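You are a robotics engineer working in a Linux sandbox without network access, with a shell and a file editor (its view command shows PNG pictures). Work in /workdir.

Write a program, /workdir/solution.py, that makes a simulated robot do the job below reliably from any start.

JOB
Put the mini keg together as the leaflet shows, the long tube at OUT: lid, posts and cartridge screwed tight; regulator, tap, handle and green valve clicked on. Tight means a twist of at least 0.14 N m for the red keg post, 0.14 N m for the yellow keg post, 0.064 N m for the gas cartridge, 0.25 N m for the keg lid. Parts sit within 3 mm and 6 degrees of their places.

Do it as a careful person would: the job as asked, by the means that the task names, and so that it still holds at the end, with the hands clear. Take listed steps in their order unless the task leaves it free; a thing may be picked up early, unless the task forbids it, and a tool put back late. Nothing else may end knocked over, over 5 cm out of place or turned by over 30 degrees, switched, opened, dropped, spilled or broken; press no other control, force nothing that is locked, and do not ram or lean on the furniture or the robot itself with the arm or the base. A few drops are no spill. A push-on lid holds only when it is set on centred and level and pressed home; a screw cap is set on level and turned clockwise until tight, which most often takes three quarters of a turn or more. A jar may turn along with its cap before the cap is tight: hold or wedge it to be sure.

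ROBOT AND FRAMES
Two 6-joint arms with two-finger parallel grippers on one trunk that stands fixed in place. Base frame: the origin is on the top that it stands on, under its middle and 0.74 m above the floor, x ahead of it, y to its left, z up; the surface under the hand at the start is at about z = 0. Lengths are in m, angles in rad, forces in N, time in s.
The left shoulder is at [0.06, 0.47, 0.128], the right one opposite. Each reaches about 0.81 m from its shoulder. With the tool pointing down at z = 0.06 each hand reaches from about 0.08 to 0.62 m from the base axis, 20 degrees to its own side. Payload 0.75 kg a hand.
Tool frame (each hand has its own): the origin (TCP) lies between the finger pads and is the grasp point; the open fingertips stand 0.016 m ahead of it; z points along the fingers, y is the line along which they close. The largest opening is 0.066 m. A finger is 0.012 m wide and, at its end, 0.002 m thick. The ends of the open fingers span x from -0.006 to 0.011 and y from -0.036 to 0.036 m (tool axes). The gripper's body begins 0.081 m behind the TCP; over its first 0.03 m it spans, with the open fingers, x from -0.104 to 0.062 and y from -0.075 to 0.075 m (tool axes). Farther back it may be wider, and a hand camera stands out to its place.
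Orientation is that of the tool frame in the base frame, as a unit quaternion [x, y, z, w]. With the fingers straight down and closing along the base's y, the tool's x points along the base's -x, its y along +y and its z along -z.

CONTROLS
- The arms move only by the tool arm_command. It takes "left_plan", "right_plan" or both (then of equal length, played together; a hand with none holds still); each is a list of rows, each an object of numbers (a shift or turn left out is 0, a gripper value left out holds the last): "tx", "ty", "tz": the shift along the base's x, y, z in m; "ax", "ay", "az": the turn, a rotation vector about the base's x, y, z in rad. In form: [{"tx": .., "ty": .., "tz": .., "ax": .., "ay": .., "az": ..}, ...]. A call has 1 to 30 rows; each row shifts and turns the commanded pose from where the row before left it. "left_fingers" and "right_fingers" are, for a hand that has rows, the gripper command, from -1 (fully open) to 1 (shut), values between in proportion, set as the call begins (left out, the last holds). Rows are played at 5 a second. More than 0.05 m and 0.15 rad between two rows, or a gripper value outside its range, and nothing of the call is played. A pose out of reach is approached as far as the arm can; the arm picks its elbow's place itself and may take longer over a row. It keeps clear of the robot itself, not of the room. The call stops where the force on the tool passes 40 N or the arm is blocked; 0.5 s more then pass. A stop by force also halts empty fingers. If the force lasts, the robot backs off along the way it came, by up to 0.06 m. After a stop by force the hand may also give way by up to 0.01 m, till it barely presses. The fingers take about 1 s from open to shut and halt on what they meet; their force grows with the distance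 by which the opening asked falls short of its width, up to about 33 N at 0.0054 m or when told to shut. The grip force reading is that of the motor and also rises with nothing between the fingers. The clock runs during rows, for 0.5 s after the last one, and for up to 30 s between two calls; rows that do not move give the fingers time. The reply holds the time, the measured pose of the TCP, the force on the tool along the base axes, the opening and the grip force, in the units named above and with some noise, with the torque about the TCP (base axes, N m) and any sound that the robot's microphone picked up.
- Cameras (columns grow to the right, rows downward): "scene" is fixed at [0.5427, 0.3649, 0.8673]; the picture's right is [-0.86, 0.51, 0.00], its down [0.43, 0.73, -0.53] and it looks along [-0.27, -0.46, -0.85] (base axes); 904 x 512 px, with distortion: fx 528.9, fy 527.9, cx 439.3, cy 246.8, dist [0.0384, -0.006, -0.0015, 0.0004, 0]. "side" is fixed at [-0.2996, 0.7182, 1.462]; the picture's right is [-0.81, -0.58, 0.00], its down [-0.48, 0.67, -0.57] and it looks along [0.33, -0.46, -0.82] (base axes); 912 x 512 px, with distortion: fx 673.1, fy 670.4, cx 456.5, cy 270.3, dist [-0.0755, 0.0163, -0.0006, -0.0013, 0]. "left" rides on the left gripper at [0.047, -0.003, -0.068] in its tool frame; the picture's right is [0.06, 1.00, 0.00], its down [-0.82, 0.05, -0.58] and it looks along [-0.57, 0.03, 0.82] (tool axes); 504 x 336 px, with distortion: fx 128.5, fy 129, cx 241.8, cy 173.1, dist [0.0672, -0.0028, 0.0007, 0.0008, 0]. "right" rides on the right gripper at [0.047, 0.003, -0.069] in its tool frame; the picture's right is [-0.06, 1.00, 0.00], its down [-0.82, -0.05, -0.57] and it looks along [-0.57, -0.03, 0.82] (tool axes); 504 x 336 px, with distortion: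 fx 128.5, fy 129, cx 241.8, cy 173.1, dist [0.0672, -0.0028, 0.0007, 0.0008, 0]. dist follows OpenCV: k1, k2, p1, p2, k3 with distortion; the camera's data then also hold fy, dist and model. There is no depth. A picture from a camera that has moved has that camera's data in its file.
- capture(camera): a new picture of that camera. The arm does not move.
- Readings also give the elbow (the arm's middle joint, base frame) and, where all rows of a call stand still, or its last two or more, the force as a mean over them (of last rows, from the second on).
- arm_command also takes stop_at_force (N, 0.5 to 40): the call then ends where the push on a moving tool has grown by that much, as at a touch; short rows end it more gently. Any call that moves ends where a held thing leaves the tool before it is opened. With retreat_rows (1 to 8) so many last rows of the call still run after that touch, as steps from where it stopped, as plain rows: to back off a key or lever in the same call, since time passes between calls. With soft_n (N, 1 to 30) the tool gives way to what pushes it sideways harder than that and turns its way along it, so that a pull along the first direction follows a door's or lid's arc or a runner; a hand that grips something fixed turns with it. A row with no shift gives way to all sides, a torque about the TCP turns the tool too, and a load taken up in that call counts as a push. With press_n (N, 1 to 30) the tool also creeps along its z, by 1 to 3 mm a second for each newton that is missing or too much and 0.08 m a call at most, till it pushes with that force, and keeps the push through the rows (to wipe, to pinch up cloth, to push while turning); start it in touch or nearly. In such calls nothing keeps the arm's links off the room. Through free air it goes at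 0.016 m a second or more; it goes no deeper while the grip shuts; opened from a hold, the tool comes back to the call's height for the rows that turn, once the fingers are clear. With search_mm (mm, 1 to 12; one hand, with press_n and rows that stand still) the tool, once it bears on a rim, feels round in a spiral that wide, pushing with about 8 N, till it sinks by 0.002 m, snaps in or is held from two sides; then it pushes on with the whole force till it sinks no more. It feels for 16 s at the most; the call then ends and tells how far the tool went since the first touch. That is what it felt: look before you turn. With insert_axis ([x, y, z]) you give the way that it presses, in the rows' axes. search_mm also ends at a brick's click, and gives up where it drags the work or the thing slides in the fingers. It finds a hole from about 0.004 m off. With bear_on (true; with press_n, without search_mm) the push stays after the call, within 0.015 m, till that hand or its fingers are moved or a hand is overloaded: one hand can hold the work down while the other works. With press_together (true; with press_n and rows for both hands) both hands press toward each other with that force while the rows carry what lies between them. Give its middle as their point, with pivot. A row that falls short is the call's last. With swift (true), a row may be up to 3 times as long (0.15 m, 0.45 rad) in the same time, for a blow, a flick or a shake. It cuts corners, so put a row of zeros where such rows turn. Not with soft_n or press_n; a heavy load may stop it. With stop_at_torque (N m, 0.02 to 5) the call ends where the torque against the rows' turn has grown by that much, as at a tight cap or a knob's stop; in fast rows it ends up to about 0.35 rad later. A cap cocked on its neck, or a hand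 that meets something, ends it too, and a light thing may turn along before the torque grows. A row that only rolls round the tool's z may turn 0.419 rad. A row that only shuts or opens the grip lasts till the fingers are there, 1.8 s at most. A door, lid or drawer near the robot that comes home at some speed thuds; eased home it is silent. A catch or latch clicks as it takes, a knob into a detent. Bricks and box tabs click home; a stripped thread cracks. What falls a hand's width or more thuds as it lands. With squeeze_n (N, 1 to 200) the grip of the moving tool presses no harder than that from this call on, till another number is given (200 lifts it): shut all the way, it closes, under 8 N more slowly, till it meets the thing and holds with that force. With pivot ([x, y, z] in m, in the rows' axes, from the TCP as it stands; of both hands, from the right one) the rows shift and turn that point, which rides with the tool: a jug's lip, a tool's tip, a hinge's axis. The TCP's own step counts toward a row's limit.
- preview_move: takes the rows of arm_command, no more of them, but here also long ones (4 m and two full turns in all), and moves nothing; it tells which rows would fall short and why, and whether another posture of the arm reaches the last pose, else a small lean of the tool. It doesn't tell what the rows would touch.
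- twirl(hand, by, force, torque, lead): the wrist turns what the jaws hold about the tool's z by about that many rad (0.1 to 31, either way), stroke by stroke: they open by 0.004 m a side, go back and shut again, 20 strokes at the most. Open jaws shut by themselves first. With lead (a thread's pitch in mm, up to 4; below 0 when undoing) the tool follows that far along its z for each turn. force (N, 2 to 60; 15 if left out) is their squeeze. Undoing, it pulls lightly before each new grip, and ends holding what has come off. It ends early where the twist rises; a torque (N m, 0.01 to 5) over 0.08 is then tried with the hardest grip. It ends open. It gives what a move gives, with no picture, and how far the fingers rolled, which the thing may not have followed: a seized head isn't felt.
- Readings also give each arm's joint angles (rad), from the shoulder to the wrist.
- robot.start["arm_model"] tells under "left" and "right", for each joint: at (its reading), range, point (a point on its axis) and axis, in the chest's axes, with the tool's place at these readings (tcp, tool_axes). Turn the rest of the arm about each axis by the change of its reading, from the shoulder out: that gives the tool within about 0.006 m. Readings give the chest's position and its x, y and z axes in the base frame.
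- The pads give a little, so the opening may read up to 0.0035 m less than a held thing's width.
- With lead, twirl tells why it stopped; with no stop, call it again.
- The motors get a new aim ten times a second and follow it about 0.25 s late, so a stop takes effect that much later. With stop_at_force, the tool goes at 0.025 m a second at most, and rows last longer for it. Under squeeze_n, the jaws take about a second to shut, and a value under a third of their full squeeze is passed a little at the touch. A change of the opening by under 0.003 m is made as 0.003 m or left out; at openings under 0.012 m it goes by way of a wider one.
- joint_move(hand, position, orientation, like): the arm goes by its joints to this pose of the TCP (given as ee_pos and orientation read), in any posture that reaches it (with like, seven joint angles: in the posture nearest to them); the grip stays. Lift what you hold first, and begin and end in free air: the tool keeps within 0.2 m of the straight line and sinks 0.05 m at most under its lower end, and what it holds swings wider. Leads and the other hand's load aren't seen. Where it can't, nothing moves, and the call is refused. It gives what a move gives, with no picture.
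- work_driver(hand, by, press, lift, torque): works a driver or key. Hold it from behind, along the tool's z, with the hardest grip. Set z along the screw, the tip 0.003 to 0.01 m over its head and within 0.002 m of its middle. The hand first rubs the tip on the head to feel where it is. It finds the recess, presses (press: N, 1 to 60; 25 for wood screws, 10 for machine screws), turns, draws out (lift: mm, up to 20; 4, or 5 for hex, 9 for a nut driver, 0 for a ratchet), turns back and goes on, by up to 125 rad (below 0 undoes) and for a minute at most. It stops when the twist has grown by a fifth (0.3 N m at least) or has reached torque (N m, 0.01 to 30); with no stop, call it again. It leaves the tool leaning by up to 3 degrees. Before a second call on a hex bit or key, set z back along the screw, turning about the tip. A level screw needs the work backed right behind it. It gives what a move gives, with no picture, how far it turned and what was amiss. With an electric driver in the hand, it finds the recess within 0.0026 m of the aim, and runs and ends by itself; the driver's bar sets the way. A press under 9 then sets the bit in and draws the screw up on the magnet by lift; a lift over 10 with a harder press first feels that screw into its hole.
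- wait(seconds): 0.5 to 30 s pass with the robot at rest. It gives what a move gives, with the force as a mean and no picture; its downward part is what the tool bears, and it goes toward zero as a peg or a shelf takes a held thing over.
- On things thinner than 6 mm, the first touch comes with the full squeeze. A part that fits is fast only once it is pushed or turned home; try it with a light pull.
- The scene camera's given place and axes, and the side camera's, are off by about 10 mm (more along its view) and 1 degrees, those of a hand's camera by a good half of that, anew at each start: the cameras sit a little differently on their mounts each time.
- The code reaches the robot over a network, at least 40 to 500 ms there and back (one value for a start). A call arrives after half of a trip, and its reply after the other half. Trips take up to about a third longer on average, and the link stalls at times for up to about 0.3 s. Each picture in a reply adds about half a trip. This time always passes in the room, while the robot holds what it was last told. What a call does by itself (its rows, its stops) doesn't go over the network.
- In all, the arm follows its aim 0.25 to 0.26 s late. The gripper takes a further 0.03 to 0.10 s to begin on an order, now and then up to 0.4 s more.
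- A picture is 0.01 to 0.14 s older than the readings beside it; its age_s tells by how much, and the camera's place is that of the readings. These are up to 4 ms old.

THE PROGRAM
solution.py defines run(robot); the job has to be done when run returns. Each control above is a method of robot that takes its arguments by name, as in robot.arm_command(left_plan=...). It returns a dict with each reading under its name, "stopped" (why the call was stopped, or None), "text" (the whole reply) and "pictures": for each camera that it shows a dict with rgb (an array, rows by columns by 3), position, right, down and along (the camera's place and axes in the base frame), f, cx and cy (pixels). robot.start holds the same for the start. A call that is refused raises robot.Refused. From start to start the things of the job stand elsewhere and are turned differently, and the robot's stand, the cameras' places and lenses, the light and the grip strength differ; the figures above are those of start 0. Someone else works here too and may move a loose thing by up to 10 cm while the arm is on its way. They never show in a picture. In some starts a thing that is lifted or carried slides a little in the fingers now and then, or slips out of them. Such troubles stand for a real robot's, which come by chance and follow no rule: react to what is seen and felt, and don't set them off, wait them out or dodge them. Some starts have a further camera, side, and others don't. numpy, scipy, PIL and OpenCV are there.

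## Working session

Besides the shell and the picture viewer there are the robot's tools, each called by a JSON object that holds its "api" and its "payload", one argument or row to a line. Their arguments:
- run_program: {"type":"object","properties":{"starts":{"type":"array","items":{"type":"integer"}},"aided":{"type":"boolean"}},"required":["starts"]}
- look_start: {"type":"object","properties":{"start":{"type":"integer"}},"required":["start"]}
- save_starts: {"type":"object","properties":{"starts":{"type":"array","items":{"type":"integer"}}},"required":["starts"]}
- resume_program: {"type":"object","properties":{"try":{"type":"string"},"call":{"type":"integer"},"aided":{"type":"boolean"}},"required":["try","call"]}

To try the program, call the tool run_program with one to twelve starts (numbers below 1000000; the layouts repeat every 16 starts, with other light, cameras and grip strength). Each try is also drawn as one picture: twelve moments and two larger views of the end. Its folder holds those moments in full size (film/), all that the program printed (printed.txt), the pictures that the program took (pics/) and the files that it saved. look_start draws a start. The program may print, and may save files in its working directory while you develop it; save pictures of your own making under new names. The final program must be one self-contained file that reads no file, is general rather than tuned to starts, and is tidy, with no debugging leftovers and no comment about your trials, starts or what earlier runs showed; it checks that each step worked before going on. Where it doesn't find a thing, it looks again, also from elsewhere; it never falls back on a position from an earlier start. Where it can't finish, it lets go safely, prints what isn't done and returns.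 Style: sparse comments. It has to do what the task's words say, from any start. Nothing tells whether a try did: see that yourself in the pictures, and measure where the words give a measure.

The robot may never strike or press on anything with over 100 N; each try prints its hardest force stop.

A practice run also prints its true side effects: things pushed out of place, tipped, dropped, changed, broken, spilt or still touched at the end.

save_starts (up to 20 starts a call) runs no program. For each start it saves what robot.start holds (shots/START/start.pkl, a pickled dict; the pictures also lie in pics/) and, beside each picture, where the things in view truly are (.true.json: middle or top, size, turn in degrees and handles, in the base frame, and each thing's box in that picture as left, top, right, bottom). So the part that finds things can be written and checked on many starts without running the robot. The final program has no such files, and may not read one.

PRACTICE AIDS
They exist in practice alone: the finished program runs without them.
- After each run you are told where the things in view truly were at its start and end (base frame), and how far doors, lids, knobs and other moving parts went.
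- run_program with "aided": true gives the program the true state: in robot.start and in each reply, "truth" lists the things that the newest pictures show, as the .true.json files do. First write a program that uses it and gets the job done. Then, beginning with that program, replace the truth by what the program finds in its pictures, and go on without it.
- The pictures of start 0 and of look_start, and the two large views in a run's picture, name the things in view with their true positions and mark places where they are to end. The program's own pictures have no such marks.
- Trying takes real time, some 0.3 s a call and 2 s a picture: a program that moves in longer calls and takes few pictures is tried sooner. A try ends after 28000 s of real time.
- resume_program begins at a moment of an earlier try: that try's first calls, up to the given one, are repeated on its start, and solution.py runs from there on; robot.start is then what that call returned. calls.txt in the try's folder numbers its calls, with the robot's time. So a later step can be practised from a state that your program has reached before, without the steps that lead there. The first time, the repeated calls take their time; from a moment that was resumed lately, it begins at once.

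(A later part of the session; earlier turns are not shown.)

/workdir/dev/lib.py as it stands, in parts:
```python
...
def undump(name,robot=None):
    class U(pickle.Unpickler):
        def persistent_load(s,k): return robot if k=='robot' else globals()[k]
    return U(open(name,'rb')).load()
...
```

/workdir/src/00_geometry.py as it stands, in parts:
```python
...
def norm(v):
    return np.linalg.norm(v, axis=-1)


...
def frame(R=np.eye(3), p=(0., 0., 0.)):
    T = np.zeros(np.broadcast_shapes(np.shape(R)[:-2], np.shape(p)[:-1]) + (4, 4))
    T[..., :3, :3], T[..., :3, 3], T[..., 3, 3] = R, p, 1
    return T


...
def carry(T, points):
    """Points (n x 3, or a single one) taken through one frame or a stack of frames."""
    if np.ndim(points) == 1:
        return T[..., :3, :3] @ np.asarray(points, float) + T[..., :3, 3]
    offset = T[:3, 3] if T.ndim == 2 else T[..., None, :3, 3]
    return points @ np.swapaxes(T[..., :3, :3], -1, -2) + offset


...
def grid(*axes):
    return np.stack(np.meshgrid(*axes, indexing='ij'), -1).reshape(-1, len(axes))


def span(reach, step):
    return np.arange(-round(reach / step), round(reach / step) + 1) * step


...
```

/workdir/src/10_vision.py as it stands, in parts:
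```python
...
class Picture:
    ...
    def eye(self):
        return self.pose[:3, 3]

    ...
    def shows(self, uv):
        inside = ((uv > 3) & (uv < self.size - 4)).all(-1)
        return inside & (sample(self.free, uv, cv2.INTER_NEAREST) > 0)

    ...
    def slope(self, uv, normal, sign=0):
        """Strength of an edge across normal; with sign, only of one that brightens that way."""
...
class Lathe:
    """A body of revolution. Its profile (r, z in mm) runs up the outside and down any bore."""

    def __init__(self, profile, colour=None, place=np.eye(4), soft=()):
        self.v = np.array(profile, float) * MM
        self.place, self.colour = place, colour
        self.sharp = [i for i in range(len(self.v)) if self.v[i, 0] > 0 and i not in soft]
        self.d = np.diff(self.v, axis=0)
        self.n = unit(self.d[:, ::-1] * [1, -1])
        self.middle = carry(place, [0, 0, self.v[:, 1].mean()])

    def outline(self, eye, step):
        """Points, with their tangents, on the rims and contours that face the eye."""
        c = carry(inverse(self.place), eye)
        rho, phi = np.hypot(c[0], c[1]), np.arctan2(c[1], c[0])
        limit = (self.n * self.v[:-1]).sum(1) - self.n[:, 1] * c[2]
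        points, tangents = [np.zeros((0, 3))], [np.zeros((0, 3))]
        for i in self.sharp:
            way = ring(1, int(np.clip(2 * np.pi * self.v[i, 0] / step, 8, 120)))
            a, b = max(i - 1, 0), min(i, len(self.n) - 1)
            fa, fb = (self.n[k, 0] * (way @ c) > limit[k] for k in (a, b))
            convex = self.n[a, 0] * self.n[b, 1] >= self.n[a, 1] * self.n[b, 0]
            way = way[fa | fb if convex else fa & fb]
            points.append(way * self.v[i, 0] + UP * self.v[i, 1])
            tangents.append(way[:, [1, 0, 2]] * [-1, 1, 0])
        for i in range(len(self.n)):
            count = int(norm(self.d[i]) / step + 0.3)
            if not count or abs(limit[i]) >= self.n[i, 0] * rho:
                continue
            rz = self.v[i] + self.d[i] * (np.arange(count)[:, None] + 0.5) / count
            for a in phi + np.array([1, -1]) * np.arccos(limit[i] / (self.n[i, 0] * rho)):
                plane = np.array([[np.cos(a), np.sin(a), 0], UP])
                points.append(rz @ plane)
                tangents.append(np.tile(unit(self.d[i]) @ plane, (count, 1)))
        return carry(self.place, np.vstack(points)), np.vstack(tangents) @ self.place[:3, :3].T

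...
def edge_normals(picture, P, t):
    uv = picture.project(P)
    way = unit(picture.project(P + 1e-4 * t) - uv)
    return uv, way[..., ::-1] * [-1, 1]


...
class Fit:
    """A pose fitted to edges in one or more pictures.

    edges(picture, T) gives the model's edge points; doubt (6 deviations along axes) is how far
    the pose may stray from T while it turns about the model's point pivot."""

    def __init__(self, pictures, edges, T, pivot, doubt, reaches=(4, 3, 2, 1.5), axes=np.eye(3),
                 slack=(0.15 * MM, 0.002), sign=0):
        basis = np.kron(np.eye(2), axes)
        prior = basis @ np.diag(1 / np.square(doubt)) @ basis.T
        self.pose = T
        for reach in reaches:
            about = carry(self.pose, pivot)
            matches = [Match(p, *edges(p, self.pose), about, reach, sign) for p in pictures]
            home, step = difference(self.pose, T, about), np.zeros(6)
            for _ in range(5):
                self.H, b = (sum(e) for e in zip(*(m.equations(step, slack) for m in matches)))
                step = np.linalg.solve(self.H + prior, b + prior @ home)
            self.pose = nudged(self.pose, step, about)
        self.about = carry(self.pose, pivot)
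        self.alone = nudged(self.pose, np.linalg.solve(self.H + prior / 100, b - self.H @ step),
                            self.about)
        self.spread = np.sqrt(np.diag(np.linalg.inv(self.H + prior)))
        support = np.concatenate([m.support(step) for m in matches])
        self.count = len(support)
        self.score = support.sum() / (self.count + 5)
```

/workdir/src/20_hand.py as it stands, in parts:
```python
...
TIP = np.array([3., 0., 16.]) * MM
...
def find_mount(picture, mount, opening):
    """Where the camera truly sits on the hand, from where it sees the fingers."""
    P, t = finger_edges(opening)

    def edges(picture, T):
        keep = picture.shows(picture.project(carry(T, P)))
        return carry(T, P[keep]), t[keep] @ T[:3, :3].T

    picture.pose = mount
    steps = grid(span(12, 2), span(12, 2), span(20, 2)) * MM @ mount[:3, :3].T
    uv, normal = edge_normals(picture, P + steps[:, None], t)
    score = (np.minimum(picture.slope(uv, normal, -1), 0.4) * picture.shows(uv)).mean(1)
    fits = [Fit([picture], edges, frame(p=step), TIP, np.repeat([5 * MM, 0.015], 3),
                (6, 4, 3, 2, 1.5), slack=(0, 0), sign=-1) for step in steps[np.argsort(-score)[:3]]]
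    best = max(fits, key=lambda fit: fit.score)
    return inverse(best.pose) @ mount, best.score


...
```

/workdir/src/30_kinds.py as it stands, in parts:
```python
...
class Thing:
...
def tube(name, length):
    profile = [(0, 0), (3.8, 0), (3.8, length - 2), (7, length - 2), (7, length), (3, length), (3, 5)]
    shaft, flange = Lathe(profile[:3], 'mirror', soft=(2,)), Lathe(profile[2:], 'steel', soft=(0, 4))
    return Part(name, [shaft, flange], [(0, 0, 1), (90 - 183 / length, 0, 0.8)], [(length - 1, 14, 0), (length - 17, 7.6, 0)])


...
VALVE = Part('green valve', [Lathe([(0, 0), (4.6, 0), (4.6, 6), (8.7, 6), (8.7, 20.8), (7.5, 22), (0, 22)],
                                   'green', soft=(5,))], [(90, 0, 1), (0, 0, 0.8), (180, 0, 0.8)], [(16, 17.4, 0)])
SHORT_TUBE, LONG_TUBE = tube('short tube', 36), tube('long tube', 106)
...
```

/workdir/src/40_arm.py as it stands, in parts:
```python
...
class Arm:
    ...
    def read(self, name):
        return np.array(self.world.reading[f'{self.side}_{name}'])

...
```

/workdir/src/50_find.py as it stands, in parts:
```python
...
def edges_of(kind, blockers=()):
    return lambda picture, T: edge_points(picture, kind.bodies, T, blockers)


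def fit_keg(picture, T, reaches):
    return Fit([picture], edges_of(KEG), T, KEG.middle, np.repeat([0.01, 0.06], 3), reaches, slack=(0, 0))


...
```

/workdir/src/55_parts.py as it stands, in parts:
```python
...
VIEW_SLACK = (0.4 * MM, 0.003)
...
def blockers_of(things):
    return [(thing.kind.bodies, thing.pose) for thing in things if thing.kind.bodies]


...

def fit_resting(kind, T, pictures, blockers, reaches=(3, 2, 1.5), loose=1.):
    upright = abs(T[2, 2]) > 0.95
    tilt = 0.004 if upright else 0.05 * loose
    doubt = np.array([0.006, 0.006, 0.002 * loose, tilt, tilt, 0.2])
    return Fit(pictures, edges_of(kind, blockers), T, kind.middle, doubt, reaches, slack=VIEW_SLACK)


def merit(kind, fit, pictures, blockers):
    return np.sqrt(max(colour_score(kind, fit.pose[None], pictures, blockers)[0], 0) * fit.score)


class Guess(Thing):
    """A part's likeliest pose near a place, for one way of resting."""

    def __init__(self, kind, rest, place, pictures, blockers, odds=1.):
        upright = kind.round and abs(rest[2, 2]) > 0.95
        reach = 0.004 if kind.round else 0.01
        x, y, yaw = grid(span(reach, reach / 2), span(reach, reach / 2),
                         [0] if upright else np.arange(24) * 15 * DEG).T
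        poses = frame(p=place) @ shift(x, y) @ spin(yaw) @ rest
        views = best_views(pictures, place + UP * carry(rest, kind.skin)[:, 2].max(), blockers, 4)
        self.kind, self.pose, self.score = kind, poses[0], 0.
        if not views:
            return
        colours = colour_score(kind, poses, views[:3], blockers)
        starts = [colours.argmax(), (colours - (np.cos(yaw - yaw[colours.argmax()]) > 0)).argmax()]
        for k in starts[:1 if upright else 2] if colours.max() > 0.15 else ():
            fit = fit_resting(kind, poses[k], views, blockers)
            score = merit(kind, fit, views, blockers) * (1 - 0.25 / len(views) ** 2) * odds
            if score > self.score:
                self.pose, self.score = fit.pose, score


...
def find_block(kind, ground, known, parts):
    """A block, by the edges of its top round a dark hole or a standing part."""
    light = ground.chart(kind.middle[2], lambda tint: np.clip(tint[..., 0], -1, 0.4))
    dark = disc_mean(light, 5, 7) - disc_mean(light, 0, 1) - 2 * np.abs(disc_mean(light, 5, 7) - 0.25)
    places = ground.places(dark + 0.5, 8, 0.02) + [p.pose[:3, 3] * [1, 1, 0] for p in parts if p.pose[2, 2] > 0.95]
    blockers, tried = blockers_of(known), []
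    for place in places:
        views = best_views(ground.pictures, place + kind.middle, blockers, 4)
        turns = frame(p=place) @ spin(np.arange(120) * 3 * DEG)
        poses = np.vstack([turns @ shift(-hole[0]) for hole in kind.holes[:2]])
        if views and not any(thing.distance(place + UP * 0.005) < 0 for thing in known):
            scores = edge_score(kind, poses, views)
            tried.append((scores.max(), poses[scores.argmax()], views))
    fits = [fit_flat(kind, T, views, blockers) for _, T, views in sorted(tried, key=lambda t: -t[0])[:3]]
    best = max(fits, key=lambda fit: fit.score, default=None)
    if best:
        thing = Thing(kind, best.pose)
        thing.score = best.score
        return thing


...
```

View /workdir/tmp/b.png

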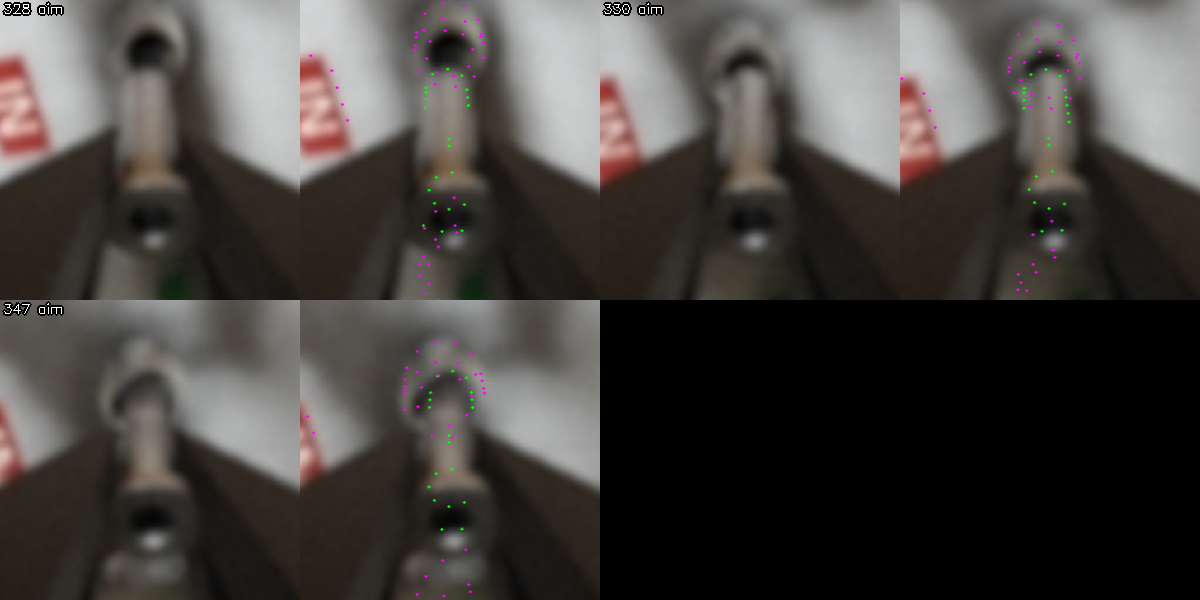

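```bash
cd /workdir; python3 - <<'E'
p='src/10_vision.py'; s=open(p).read()
s=s.replace('''    """A body of revolution. Its profile (r, z in mm) runs up the outside and down any bore."""''',
'''    """A body of revolution. Its profile (r, z in mm) runs up the outside and down any bore.

    The rims listed in soft only show against the background."""''')
s=s.replace("""        self.place, self.colour = place, colour
        self.sharp = [i for i in range(len(self.v)) if self.v[i, 0] > 0 and i not in soft]
""","""        self.place, self.colour, self.soft = place, colour, soft
""")
s=s.replace("        for i in self.sharp:\n","        for i in np.flatnonzero(self.v[:, 0]):\n")
s=s.replace("            way = way[fa | fb if convex else fa & fb]\n","            way = way[(fa ^ fb) & convex if i in self.soft else fa | fb if convex else fa & fb]\n")
s=s.replace("""    edges(picture, T) gives the model's edge points; doubt (6 deviations along axes) is how far
    the pose may stray from T while it turns about the model's point pivot.\"\"\"
""","""    edges(picture, T) gives the model's edge points; doubt (6 deviations along axes) is how far
    the pose may stray from T while it turns about the model's point pivot.\"\"\"
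""")
s=s.replace("slack=(0.15 * MM, 0.002), sign=0):","slack=(0, 0), sign=0, start=None):")
s=s.replace("        self.pose = T\n        for reach","        self.pose = T if start is None else start\n        for reach")
s+='''

def likeliest(pictures, edges, T, moves, count=3, sign=0):
    """Of the poses moves @ T, those that bring the most edges onto edges in the pictures."""
    score = np.zeros(len(moves))
    for picture in pictures:
        P, t = edges(picture, T)
        uv, normal = edge_normals(picture, carry(moves, P), t @ np.swapaxes(moves[:, :3, :3], 1, 2))
        score += (np.minimum(picture.slope(uv, normal, sign), 0.3) * picture.shows(uv)).sum(1)
    return moves[np.argsort(-score)[:count]] @ T
'''
open(p,'w').write(s)
p='src/20_hand.py'; s=open(p).read()
a=s.index("    uv, normal = edge_normals(picture, P + steps"); b=s.index("    best = max(fits")
s=s[:a]+"""    fits = [Fit([picture], edges, T, TIP, np.repeat([5 * MM, 0.015], 3), (6, 4, 3, 2, 1.5), sign=-1)
            for T in likeliest([picture], edges, np.eye(4), frame(p=steps), sign=-1)]
"""+s[b:]
open(p,'w').write(s)
p='src/50_find.py'; s=open(p).read()
s=s.replace(", reaches, slack=(0, 0))",", reaches)"); open(p,'w').write(s)
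p='src/30_kinds.py'; s=open(p).read()
s=s.replace("(3, length), (3, 5)]","(3, length), (3, length - 1)]")
s=s.replace("'green', soft=(5,))","'green', soft=(4, 5))")
open(p,'w').write(s)
p='src/55_parts.py'; s=open(p).read()
s=s.replace('''def fit_resting(kind, T, pictures, blockers, reaches=(3, 2, 1.5), loose=1.):
    upright = abs(T[2, 2]) > 0.95
    tilt = 0.004 if upright else 0.05 * loose
    doubt = np.array([0.006, 0.006, 0.002 * loose, tilt, tilt, 0.2])
    return Fit(pictures, edges_of(kind, blockers), T, kind.middle, doubt, reaches, slack=VIEW_SLACK)
''','''def fit_resting(kind, T, pictures, blockers, reaches=(3, 2, 1.5), start=None):
    tilt = 0.004 if abs(T[2, 2]) > 0.99 else 0.05
    doubt = np.array([0.006, 0.006, 0.003, tilt, tilt, 0.2])
    return Fit(pictures, edges_of(kind, blockers), T, kind.middle, doubt, reaches, slack=VIEW_SLACK, start=start)
''')
s=s.replace('''class Guess(Thing):''','''def refit(part, pictures, blockers):
    """Sets a part's pose from close pictures; it may be some millimetres off. Returns the merit."""
    kind, T = part.kind, part.pose
    moves = frame(p=grid(*[span(6, 1.2)] * 3) * MM)
    fits = [fit_resting(kind, T, pictures, blockers, (4, 3, 2, 1.5))]
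    fits += [fit_resting(kind, T, pictures, blockers, (2, 1.5, 1.5), start)
             for start in likeliest(pictures, edges_of(kind, blockers), T, moves)]
    merits = [merit(kind, fit, pictures, blockers) for fit in fits]
    part.pose = fits[np.argmax(merits)].pose
    return max(merits)


class Guess(Thing):''')
open(p,'w').write(s)
E
cat > tmp/c7.py <<'E'
import sys; sys.path.insert(0,'/workdir/dev')
from lib import *
import collections
R=collections.defaultdict(list); t0=time.time()
for d in undump('tmp/close.pkl'):
    if d['pose'] is None: continue
    p=Thing(d['kind'],d['pose']); bl=blockers_of(d['known']); a=p.middle
    m0=merit(p.kind,fit_resting(p.kind,p.pose,d['pics'],bl,(1.5,)),d['pics'],bl); m=refit(p,d['pics'],bl)
    R[p.kind.name].append(f"{m0:.2f}>{m:.2f} {norm(p.middle-a)*1e3:.1f} z{carry(p.pose,p.kind.skin)[:,2].min()*1e3:.1f}")
for k,v in R.items(): print(k,' | '.join(v))
print(time.time()-t0)
E
python3 tmp/c7.py
```

```text
gasket 0.85>0.85 0.0 z0.1 | 0.82>0.82 0.0 z0.3 | 0.78>0.78 0.0 z0.8 | 0.47>0.53 4.2 z0.8 | 0.79>0.79 0.1 z2.5 | 0.71>0.71 0.0 z-0.3 | 0.82>0.82 0.1 z2.2 | 0.76>0.76 0.1 z1.3
handle 0.67>0.67 0.1 z1.7 | 0.71>0.71 0.1 z0.6 | 0.68>0.68 0.1 z1.4 | 0.67>0.67 0.2 z2.3 | 0.74>0.74 0.2 z2.4 | 0.68>0.68 0.2 z3.0 | 0.70>0.71 0.3 z2.4 | 0.62>0.62 0.6 z1.9
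lid 0.68>0.69 0.3 z0.5 | 0.73>0.74 0.2 z1.3 | 0.73>0.74 0.1 z-0.9 | 0.66>0.66 0.0 z-0.1 | 0.69>0.69 0.1 z0.4 | 0.72>0.72 0.2 z0.2 | 0.66>0.67 0.4 z0.8 | 0.71>0.71 0.0 z0.6
yellow post 0.70>0.71 0.2 z1.6 | 0.67>0.68 0.4 z2.1 | 0.62>0.62 0.1 z1.0 | 0.62>0.62 0.1 z1.4 | 0.64>0.64 0.1 z-0.8 | 0.64>0.65 0.1 z0.1 | 0.77>0.77 0.3 z2.7 | 0.65>0.66 0.1 z1.0
tap 0.40>0.40 0.0 z-2.4 | 0.45>0.47 0.2 z2.5 | 0.45>0.46 0.4 z-0.5 | 0.50>0.50 0.2 z0.9 | 0.44>0.45 0.6 z1.5 | 0.52>0.52 0.0 z2.0 | 0.52>0.52 0.1 z0.8 | 0.42>0.42 0.1 z1.6
green valve 0.70>0.70 0.7 z0.8 | 0.63>0.65 0.8 z1.2 | 0.60>0.61 0.3 z1.9 | 0.69>0.69 1.1 z2.4 | 0.77>0.78 0.7 z2.9 | 0.81>0.82 0.6 z3.2 | 0.80>0.79 0.4 z2.8 | 0.72>0.72 0.8 z2.5
regulator 0.50>0.50 0.2 z1.1 | 0.57>0.58 0.2 z-0.3 | 0.56>0.56 0.1 z1.2 | 0.61>0.61 0.0 z3.1 | 0.56>0.56 0.1 z0.2 | 0.56>0.56 0.0 z-1.1 | 0.58>0.58 0.0 z-0.4 | 0.52>0.52 0.0 z1.6
cartridge 0.65>0.76 4.5 z6.4 | 0.72>0.73 0.7 z5.0 | 0.82>0.82 0.0 z0.6 | 0.85>0.85 0.0 z-0.3 | 0.82>0.82 0.1 z0.8 | 0.75>0.75 0.4 z5.8 | 0.76>0.76 0.4 z1.0
red post 0.66>0.67 0.3 z2.2 | 0.71>0.71 0.1 z0.9 | 0.73>0.73 0.1 z1.3 | 0.77>0.77 0.1 z1.2 | 0.69>0.69 0.1 z0.4 | 0.79>0.79 0.2 z1.1 | 0.67>0.67 0.1 z0.5 | 0.72>0.72 0.1 z0.8
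short tube 0.56>0.73 3.5 z4.4 | 0.72>0.72 0.1 z1.0 | 0.74>0.74 0.1 z1.5 | 0.74>0.74 0.1 z0.5 | 0.74>0.74 0.1 z0.5 | 0.76>0.76 0.0 z0.1 | 0.72>0.72 0.2 z1.5
poppet 0.69>0.69 0.2 z1.4 | 0.68>0.67 0.6 z4.3 | 0.64>0.64 0.1 z0.5 | 0.49>0.49 0.3 z2.1 | 0.55>0.56 0.5 z3.0 | 0.51>0.51 0.4 z2.1 | 0.52>0.53 1.0 z3.5 | 0.58>0.58 0.5 z2.9 | 0.59>0.59 0.6 z3.9 | 0.58>0.59 0.5 z2.1 | 0.59>0.61 1.6 z4.2 | 0.60>0.61 0.4 z2.1 | 0.65>0.65 0.4 z2.5 | 0.59>0.60 0.7 z2.1 | 0.60>0.61 0.6 z3.6 | 0.65>0.65 0.4 z2.2
long tube 0.46>0.54 6.5 z6.9 | 0.43>0.58 2.9 z4.9 | 0.57>0.75 3.4 z5.6 | 0.46>0.61 5.2 z5.7 | 0.57>0.73 2.6 z3.6 | 0.36>0.62 6.8 z4.5 | 0.52>0.58 2.4 z3.6 | 0.47>0.62 4.2 z4.5
21.403608560562134
```

```bash
cd /workdir && ls . src dev tmp | head -150 && wc -l src/*.py dev/*.py solution.py
```

```text
.:
dev
pics
runs
shots
solution.py
src
start0
tmp

dev:
__pycache__
base.py
calls.py
exp1.py
kin.py
lathe.py
lib.py
shape.py
sheet.py
vis.py

src:
00_geometry.py
10_vision.py
20_hand.py
30_kinds.py
40_arm.py
50_find.py
55_parts.py
60_survey.py
65_scene.py
70_plan.py
80_handle.py

tmp:
a.png
a.py
b.png
b.py
c.py
c1.py
c2.py
c3.py
c4.py
c5.py
c6.py
c7.py
close.pkl
d.py
d1.py
e.py
f.py
f1.py
f2.py
f3.py
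f4.py
fing.py
k1.py
k2.py
keg.pkl
keg2.pkl
kp.py
kp2.py
l.png
l.py
log.txt
m.py
m0.png
m1.png
m2.png
m3.png
mk_scene.py
my
o1
o2
p1.py
p2.py
p3.py
s1.py
s1.txt
s2.py
s2.txt
scene16.pkl
scene18.pkl
scene19.pkl
scene21.pkl
scene22.pkl
scene24.pkl
scene25.pkl
scene26.pkl
scene28.pkl
scene29.pkl
scene30.pkl
scene31.pkl
sets.pkl
shape_cart.png
shape_coup.png
shape_gask.png
shape_hand.png
shape_keg .png
shape_popp.png
shape_post.png
shape_regu.png
shape_reli.png
shape_shor.png
t.py
t1.py
v1.py
v2.py
v3.py
v4.py
valve.pkl
   116 src/00_geometry.py
   291 src/10_vision.py
   117 src/20_hand.py
   158 src/30_kinds.py
   317 src/40_arm.py
   105 src/50_find.py
   220 src/55_parts.py
   129 src/60_survey.py
    78 src/65_scene.py
   148 src/70_plan.py
    89 src/80_handle.py
    61 dev/base.py
    12 dev/calls.py
    23 dev/exp1.py
    34 dev/kin.py
   138 dev/lathe.py
   160 dev/lib.py
    71 dev/shape.py
     6 dev/sheet.py
    41 dev/vis.py
    21 solution.py
  2335 total
```

```bash
cd /workdir && cat src/00_geometry.py src/10_vision.py
```

```text
"""Puts the mini keg together with two arms, guided by their hand cameras."""
import functools
import itertools

import cv2
import numpy as np

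MM = 1e-3
DEG = np.pi / 180
UP = np.array([0., 0., 1.])
X, Y, Z = range(3)


class Trouble(Exception):
    """A step didn't work out."""


# ---------------------------------------------------------------- geometry

def norm(v):
    return np.linalg.norm(v, axis=-1)


def unit(v):
    return np.asarray(v, float) / (norm(v)[..., None] + 1e-12)


def wrap(angle):
    return (angle + np.pi) % (2 * np.pi) - np.pi


def turn(axis, angle):
    R = np.zeros(np.shape(angle) + (3, 3))
    i, j = (axis + 1) % 3, (axis + 2) % 3
    R[..., axis, axis] = 1
    R[..., i, i] = R[..., j, j] = np.cos(angle)
    R[..., j, i] = np.sin(angle)
    R[..., i, j] = -np.sin(angle)
    return R


def rotation(vector):
    return cv2.Rodrigues(np.array(vector, float))[0]


def rotvec(R):
    sine = np.array([R[2, 1] - R[1, 2], R[0, 2] - R[2, 0], R[1, 0] - R[0, 1]]) / 2
    cosine = (np.trace(R) - 1) / 2
    if cosine < -0.9:
        return cv2.Rodrigues(np.array(R))[0].ravel()
    return unit(sine) * np.arctan2(norm(sine), cosine)


def angle_between(a, b):
    return np.arctan2(norm(np.cross(a, b)), np.sum(np.multiply(a, b), -1))


def frame(R=np.eye(3), p=(0., 0., 0.)):
    T = np.zeros(np.broadcast_shapes(np.shape(R)[:-2], np.shape(p)[:-1]) + (4, 4))
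    T[..., :3, :3], T[..., :3, 3], T[..., 3, 3] = R, p, 1
    return T


def shift(x=0., y=0., z=0.):
    return frame(p=np.stack(np.broadcast_arrays(x, y, z), -1))


def spin(angle):
    return frame(turn(Z, angle))


def inverse(T):
    R = np.swapaxes(T[..., :3, :3], -1, -2)
    return frame(R, -(R @ T[..., :3, 3:])[..., 0])


def carry(T, points):
    """Points (n x 3, or a single one) taken through one frame or a stack of frames."""
    if np.ndim(points) == 1:
        return T[..., :3, :3] @ np.asarray(points, float) + T[..., :3, 3]
    offset = T[:3, 3] if T.ndim == 2 else T[..., None, :3, 3]
    return points @ np.swapaxes(T[..., :3, :3], -1, -2) + offset


def nudged(T, step, about):
    """T shifted by step[:3] and turned by step[3:] about a point, all in the outer axes."""
    R = rotation(step[3:])
    return frame(R, about + step[:3] - R @ about) @ T


def difference(A, B, about):
    """The step for which nudged(A, step, about) is B."""
    D = B @ inverse(A)
    return np.r_[carry(D, about) - about, rotvec(D[:3, :3])]


def ring(radius, count, z=0.):
    a = np.arange(count) * 2 * np.pi / count
    return np.stack([radius * np.cos(a), radius * np.sin(a), np.full(count, z)], 1)


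def grid(*axes):
    return np.stack(np.meshgrid(*axes, indexing='ij'), -1).reshape(-1, len(axes))


def span(reach, step):
    return np.arange(-round(reach / step), round(reach / step) + 1) * step


def ramp(value, zero, one):
    return np.clip((value - zero) / (one - zero), 0, 1)


def bend(a, b):
    """The least rotation that takes direction a to direction b."""
    return rotation(unit(np.cross(a, b)) * angle_between(a, b))
# ---------------------------------------------------------------- pictures and edge models

class Picture:
    def __init__(self, data):
        self.rgb = data['rgb']
        self.size = np.array(self.rgb.shape[1::-1])
        self.focal = np.array([data['f'], data.get('fy', data['f'])])
        self.centre = np.array([data['cx'], data['cy']])
        self.dist = data.get('dist', np.zeros(5))
        u, _, v = np.linalg.svd(np.array([data['right'], data['down'], data['along']]).T)
        self.pose = frame(u @ v, data['position'])
        self.free = np.ones(self.rgb.shape[:2], np.uint8)

    @property
    def eye(self):
        return self.pose[:3, 3]

    def pixels(self, Q):
        z = np.maximum(Q[..., 2], 1e-4)
        x, y = np.clip(Q[..., 0] / z, -2.6, 2.6), np.clip(Q[..., 1] / z, -2.6, 2.6)
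        k1, k2, p1, p2, k3 = self.dist
        r = x * x + y * y
        u = x * k + 2 * p1 * x * y + p2 * (r + 2 * x * x)
        v = y * k + 2 * p2 * x * y + p1 * (r + 2 * y * y)
        return np.stack([u, v], -1) * self.focal + self.centre

    def project(self, P):
        return self.pixels((P - self.eye) @ self.pose[:3, :3])

    def rays(self, uv):
        Q = np.ones(np.shape(uv)[:-1] + (3,))
        Q[..., :2] = (uv - self.centre) / self.focal
        for _ in range(20):
            Q[..., :2] += 0.7 * (uv - self.pixels(Q)) / self.focal
        return unit(Q @ self.pose[:3, :3].T)

    def on_level(self, uv, z):
        d = self.rays(uv)
        return self.eye + d * ((z - self.eye[2]) / np.minimum(d[..., 2], -1e-3))[..., None]

    def shows(self, uv):
        inside = ((uv > 3) & (uv < self.size - 4)).all(-1)
        return inside & (sample(self.free, uv, cv2.INTER_NEAREST) > 0)

    @functools.lru_cache(8)
    def gradient(self):
        """Slopes of brightness and colour, along u and along v."""
        r, g, b = cv2.split(cv2.GaussianBlur(self.rgb.astype(np.float32), (0, 0), 0.6))
        F = cv2.merge([(r + g + b) / 120, (r - b) / 40, (2 * g - r - b) / 60])
        return cv2.Scharr(F, -1, 1, 0) / 32, cv2.Scharr(F, -1, 0, 1) / 32

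    @functools.lru_cache(24)
    def tint(self):
        """Per pixel: log brightness, redness and yellowness, each against the table's wood."""
        r, g, b = cv2.split(np.log(cv2.GaussianBlur(self.rgb.astype(np.float32), (0, 0), 0.5) + 12))
        image = cv2.merge([(r + g + b) / 3, r - g, g - b])
        uv = self.project(grid(np.arange(0.05, 0.6, 0.01), np.arange(-0.6, 0.33, 0.01), [0]))
        wood = sample(image, uv[self.shows(uv)])
        wood = wood[wood[:, 1] + wood[:, 2] > 0.3]
        return image - np.float32(np.median(wood, 0) if len(wood) > 50 else [4.9, 0.28, 0.4])

    def slope(self, uv, normal, sign=0):
        """Strength of an edge across normal; with sign, only of one that brightens that way."""
        du, dv = (sample(g, uv) for g in self.gradient())
        across = du * normal[..., :1] + dv * normal[..., 1:]
        along = du * normal[..., 1:] - dv * normal[..., :1]
        strength = np.maximum(norm(across) - 0.7 * norm(along), 0)
        return strength * (sign * across[..., 0] >= 0)


def sample(image, uv, mode=cv2.INTER_LINEAR):
    flat = np.asarray(uv, np.float32).reshape(-1, 2)
    count = len(flat)
    flat = np.resize(flat, (count // 512 + 1, 512, 2))
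    out = cv2.remap(image, flat, None, mode, borderMode=cv2.BORDER_REPLICATE)
    return out.reshape((-1,) + image.shape[2:])[:count].reshape(np.shape(uv)[:-1] + image.shape[2:])


class Lathe:
    """A body of revolution. Its profile (r, z in mm) runs up the outside and down any bore.

    The rims listed in soft only show against the background."""

    def __init__(self, profile, colour=None, place=np.eye(4), soft=()):
        self.v = np.array(profile, float) * MM
        self.place, self.colour, self.soft = place, colour, soft
        self.d = np.diff(self.v, axis=0)
        self.n = unit(self.d[:, ::-1] * [1, -1])
        self.middle = carry(place, [0, 0, self.v[:, 1].mean()])

    def outline(self, eye, step):
        """Points, with their tangents, on the rims and contours that face the eye."""
        c = carry(inverse(self.place), eye)
        rho, phi = np.hypot(c[0], c[1]), np.arctan2(c[1], c[0])
        limit = (self.n * self.v[:-1]).sum(1) - self.n[:, 1] * c[2]
        points, tangents = [np.zeros((0, 3))], [np.zeros((0, 3))]
        for i in np.flatnonzero(self.v[:, 0]):
            way = ring(1, int(np.clip(2 * np.pi * self.v[i, 0] / step, 8, 120)))
            a, b = max(i - 1, 0), min(i, len(self.n) - 1)
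            fa, fb = (self.n[k, 0] * (way @ c) > limit[k] for k in (a, b))
            convex = self.n[a, 0] * self.n[b, 1] >= self.n[a, 1] * self.n[b, 0]
            way = way[(fa ^ fb) & convex if i in self.soft else fa | fb if convex else fa & fb]
            points.append(way * self.v[i, 0] + UP * self.v[i, 1])
            tangents.append(way[:, [1, 0, 2]] * [-1, 1, 0])
        for i in range(len(self.n)):
            count = int(norm(self.d[i]) / step + 0.3)
            if not count or abs(limit[i]) >= self.n[i, 0] * rho:
                continue
            rz = self.v[i] + self.d[i] * (np.arange(count)[:, None] + 0.5) / count
            for a in phi + np.array([1, -1]) * np.arccos(limit[i] / (self.n[i, 0] * rho)):
                plane = np.array([[np.cos(a), np.sin(a), 0], UP])
                points.append(rz @ plane)
                tangents.append(np.tile(unit(self.d[i]) @ plane, (count, 1)))
        return carry(self.place, np.vstack(points)), np.vstack(tangents) @ self.place[:3, :3].T

    def surface(self, step):
        """Evenly spread points of the outer faces, with their normals."""
        points, normals = [], []
        for v, d, n in zip(self.v, self.d, self.n):
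            count = int(norm(d) / step) + 1 if n[0] > -0.1 else 0
            for r, z in v + d * (np.arange(count)[:, None] + 0.5) / max(count, 1):
                way = ring(1, int(2 * np.pi * r * norm(d) / count / step ** 2) + 2)
                points.append(way * r + UP * z)
                normals.append(way * n[0] + UP * n[1])
        return carry(self.place, np.vstack(points)), np.vstack(normals) @ self.place[:3, :3].T

    def corners(self, count=12):
        return carry(self.place, np.vstack([ring(r, count, z) for r, z in self.v if r > 0]))

    def hit(self, eye, rays):
        """How far each ray gets before it meets the body."""
        c, d = carry(inverse(self.place), eye), rays @ self.place[:3, :3]
        (r0, z0), (dr, dz) = self.v[:-1].T, self.d.T
        flat = np.abs(dz) < 1e-7
        k = np.where(flat, 0, dr / np.where(flat, 1, dz))
        dd, cd, cc = (d[:, :2] ** 2).sum(1)[:, None], (d[:, :2] @ c[:2])[:, None], c[:2] @ c[:2]
        e, g = r0 + k * (c[2] - z0), k * d[:, 2:]
        with np.errstate(all='ignore'):
            t = (z0 - c[2]) / d[:, 2:]
            u = (np.sqrt(cc + 2 * t * cd + t * t * dd) - r0) / dr
            best = np.where(flat & (t > 0) & (u >= 0) & (u <= 1), t, np.inf)
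            A, B = dd - g * g, cd - e * g
            root = np.sqrt(B * B - A * (cc - e * e))
            for t in ((-B - root) / A, (-B + root) / A):
                u = (c[2] + t * d[:, 2:] - z0) / dz
                best = np.where(~flat & (t > 0) & (u >= 0) & (u <= 1) & (t < best), t, best)
        return best.min(1)


class Lines:
    """Straight edges between corners (mm); they hide nothing."""

    def __init__(self, corners, closed=True):
        self.v = np.array(list(corners) + list(corners[:1] if closed else []), float) * MM
        self.middle = self.v.mean(0)

    def outline(self, eye, step):
        points, tangents = [], []
        for a, b in zip(self.v, self.v[1:]):
            count = int(np.clip(norm(b - a) / step, 2, 40))
            points.append(a + (b - a) * np.arange(1, count + 1)[:, None] / (count + 1))
            tangents.append(np.tile(unit(b - a), (count, 1)))
        return np.vstack(points), np.vstack(tangents)

    def hit(self, eye, rays):
        return np.full(len(rays), np.inf)


class Block:
    """A box that stands on z = 0 (sizes in mm); the edges of its top are what shows."""

    def __init__(self, x, y, z):
        self.low, self.high = np.array([-x / 2, -y / 2, 0]) * MM, np.array([x / 2, y / 2, z]) * MM
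        top = rectangle(0, 0, z, x / 2, y / 2)
        self.middle, self.outline = top.middle, top.outline

    def hit(self, eye, rays):
        with np.errstate(all='ignore'):
            a, b = (self.low - eye) / rays, (self.high - eye) / rays
        near, far = np.minimum(a, b).max(1), np.maximum(a, b).min(1)
        return np.where((near < far) & (near > 0), near, np.inf)


def rectangle(x, y, z, half_x, half_y):
    return Lines([(x + a * half_x, y + b * half_y, z) for a, b in ((-1, -1), (1, -1), (1, 1), (-1, 1))])


def hidden(eye, points, blockers):
    """Which points lie behind one of the (bodies, pose) pairs."""
    out = np.zeros(len(points), bool)
    for bodies, T in blockers:
        back = inverse(T)
        origin = carry(back, eye)
        way = carry(back, points) - origin
        for body in bodies:
            out |= body.hit(origin, unit(way)) < norm(way) - 0.6 * MM
    return out


def edge_points(picture, bodies, T, blockers=(), spacing=2.5):
    """The edges of bodies at pose T that the picture can show: points and tangents."""
    eye = carry(inverse(T), picture.eye)
    found = [b.outline(eye, spacing * max(norm(eye - b.middle), 0.03) / picture.focal[0])
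             for b in bodies]
    P = carry(T, np.vstack([p for p, _ in found]))
    t = np.vstack([t for _, t in found]) @ T[:3, :3].T
    keep = picture.shows(picture.project(P))
    P, t = P[keep], t[keep]
    keep = ~hidden(picture.eye, P, [(bodies, T), *blockers])
    return P[keep], t[keep]


def edge_normals(picture, P, t):
    uv = picture.project(P)
    way = unit(picture.project(P + 1e-4 * t) - uv)
    return uv, way[..., ::-1] * [-1, 1]


def nearest_edges(picture, uv, normal, reach, sign=0):
    """For each point, the offset in pixels to the likeliest edge along its normal, and its strength."""
    s = span(reach + 0.5, 0.5)
    g = picture.slope(uv[:, None] + s[:, None] * normal[:, None], normal[:, None], sign)
    left, mid, right = g[:, :-2], g[:, 1:-1], g[:, 2:]
    peaks = np.where((mid >= left) & (mid > right), mid, 0)
    k = (np.sqrt(peaks) * np.exp(-(s[1:-1] / reach) ** 2)).argmax(1)
    at = np.arange(len(k)), k
    bend = np.minimum(left[at] - 2 * mid[at] + right[at], -1e-9)
    return s[k + 1] + 0.5 * np.clip(0.5 * (left[at] - right[at]) / bend, -0.5, 0.5), peaks[at]


class Match:
    """Model edges set against those of one picture, as a linear problem in the model's pose."""

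    def __init__(self, picture, P, t, about, reach, sign=0):
        self.uv, normal = edge_normals(picture, P, t)
        self.offset, strength = nearest_edges(picture, self.uv, normal, reach, sign)
        self.trust = np.clip(strength / 0.2, 0, 1) ** 2
        self.reach = reach
        pull = np.stack([((picture.project(P + 1e-5 * e) - self.uv) * normal).sum(1) / 1e-5
                         for e in np.eye(3)], 1)
        self.J = np.hstack([pull, np.cross(P - about, pull)])

    def equations(self, step, slack):
        """Normal equations; slack is how far the camera may be off its place (m, rad)."""
        miss = self.offset - self.J @ step
        weight = self.trust / (1 + (miss / (0.3 * self.reach)) ** 2)
        H, b = self.J.T @ (self.J * weight[:, None]), self.J.T @ (weight * self.offset)
        ease = np.linalg.inv(np.eye(6) + H * np.repeat(slack, 3) ** 2)
        return ease @ H, ease @ b

    def support(self, step):
        return self.trust * np.exp(-((self.offset - self.J @ step) / 0.8) ** 2)


class Fit:
    """A pose fitted to edges in one or more pictures.

    edges(picture, T) gives the model's edge points; doubt (6 deviations along axes) is how far
    the pose may stray from T while it turns about the model's point pivot."""

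    def __init__(self, pictures, edges, T, pivot, doubt, reaches=(4, 3, 2, 1.5), axes=np.eye(3),
                 slack=(0, 0), sign=0, start=None):
        basis = np.kron(np.eye(2), axes)
        prior = basis @ np.diag(1 / np.square(doubt)) @ basis.T
        self.pose = T if start is None else start
        for reach in reaches:
            about = carry(self.pose, pivot)
            matches = [Match(p, *edges(p, self.pose), about, reach, sign) for p in pictures]
            home, step = difference(self.pose, T, about), np.zeros(6)
            for _ in range(5):
                self.H, b = (sum(e) for e in zip(*(m.equations(step, slack) for m in matches)))
                step = np.linalg.solve(self.H + prior, b + prior @ home)
            self.pose = nudged(self.pose, step, about)
        self.about = carry(self.pose, pivot)
        self.alone = nudged(self.pose, np.linalg.solve(self.H + prior / 100, b - self.H @ step),
                            self.about)
        self.spread = np.sqrt(np.diag(np.linalg.inv(self.H + prior)))
        support = np.concatenate([m.support(step) for m in matches])
        self.count = len(support)
        self.score = support.sum() / (self.count + 5)


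def likeliest(pictures, edges, T, moves, count=3, sign=0):
    """Of the poses moves @ T, those that bring the most edges onto edges in the pictures."""
    score = np.zeros(len(moves))
    for picture in pictures:
        P, t = edges(picture, T)
        uv, normal = edge_normals(picture, carry(moves, P), t @ np.swapaxes(moves[:, :3, :3], 1, 2))
        score += (np.minimum(picture.slope(uv, normal, sign), 0.3) * picture.shows(uv)).sum(1)
    return moves[np.argsort(-score)[:count]] @ T
```

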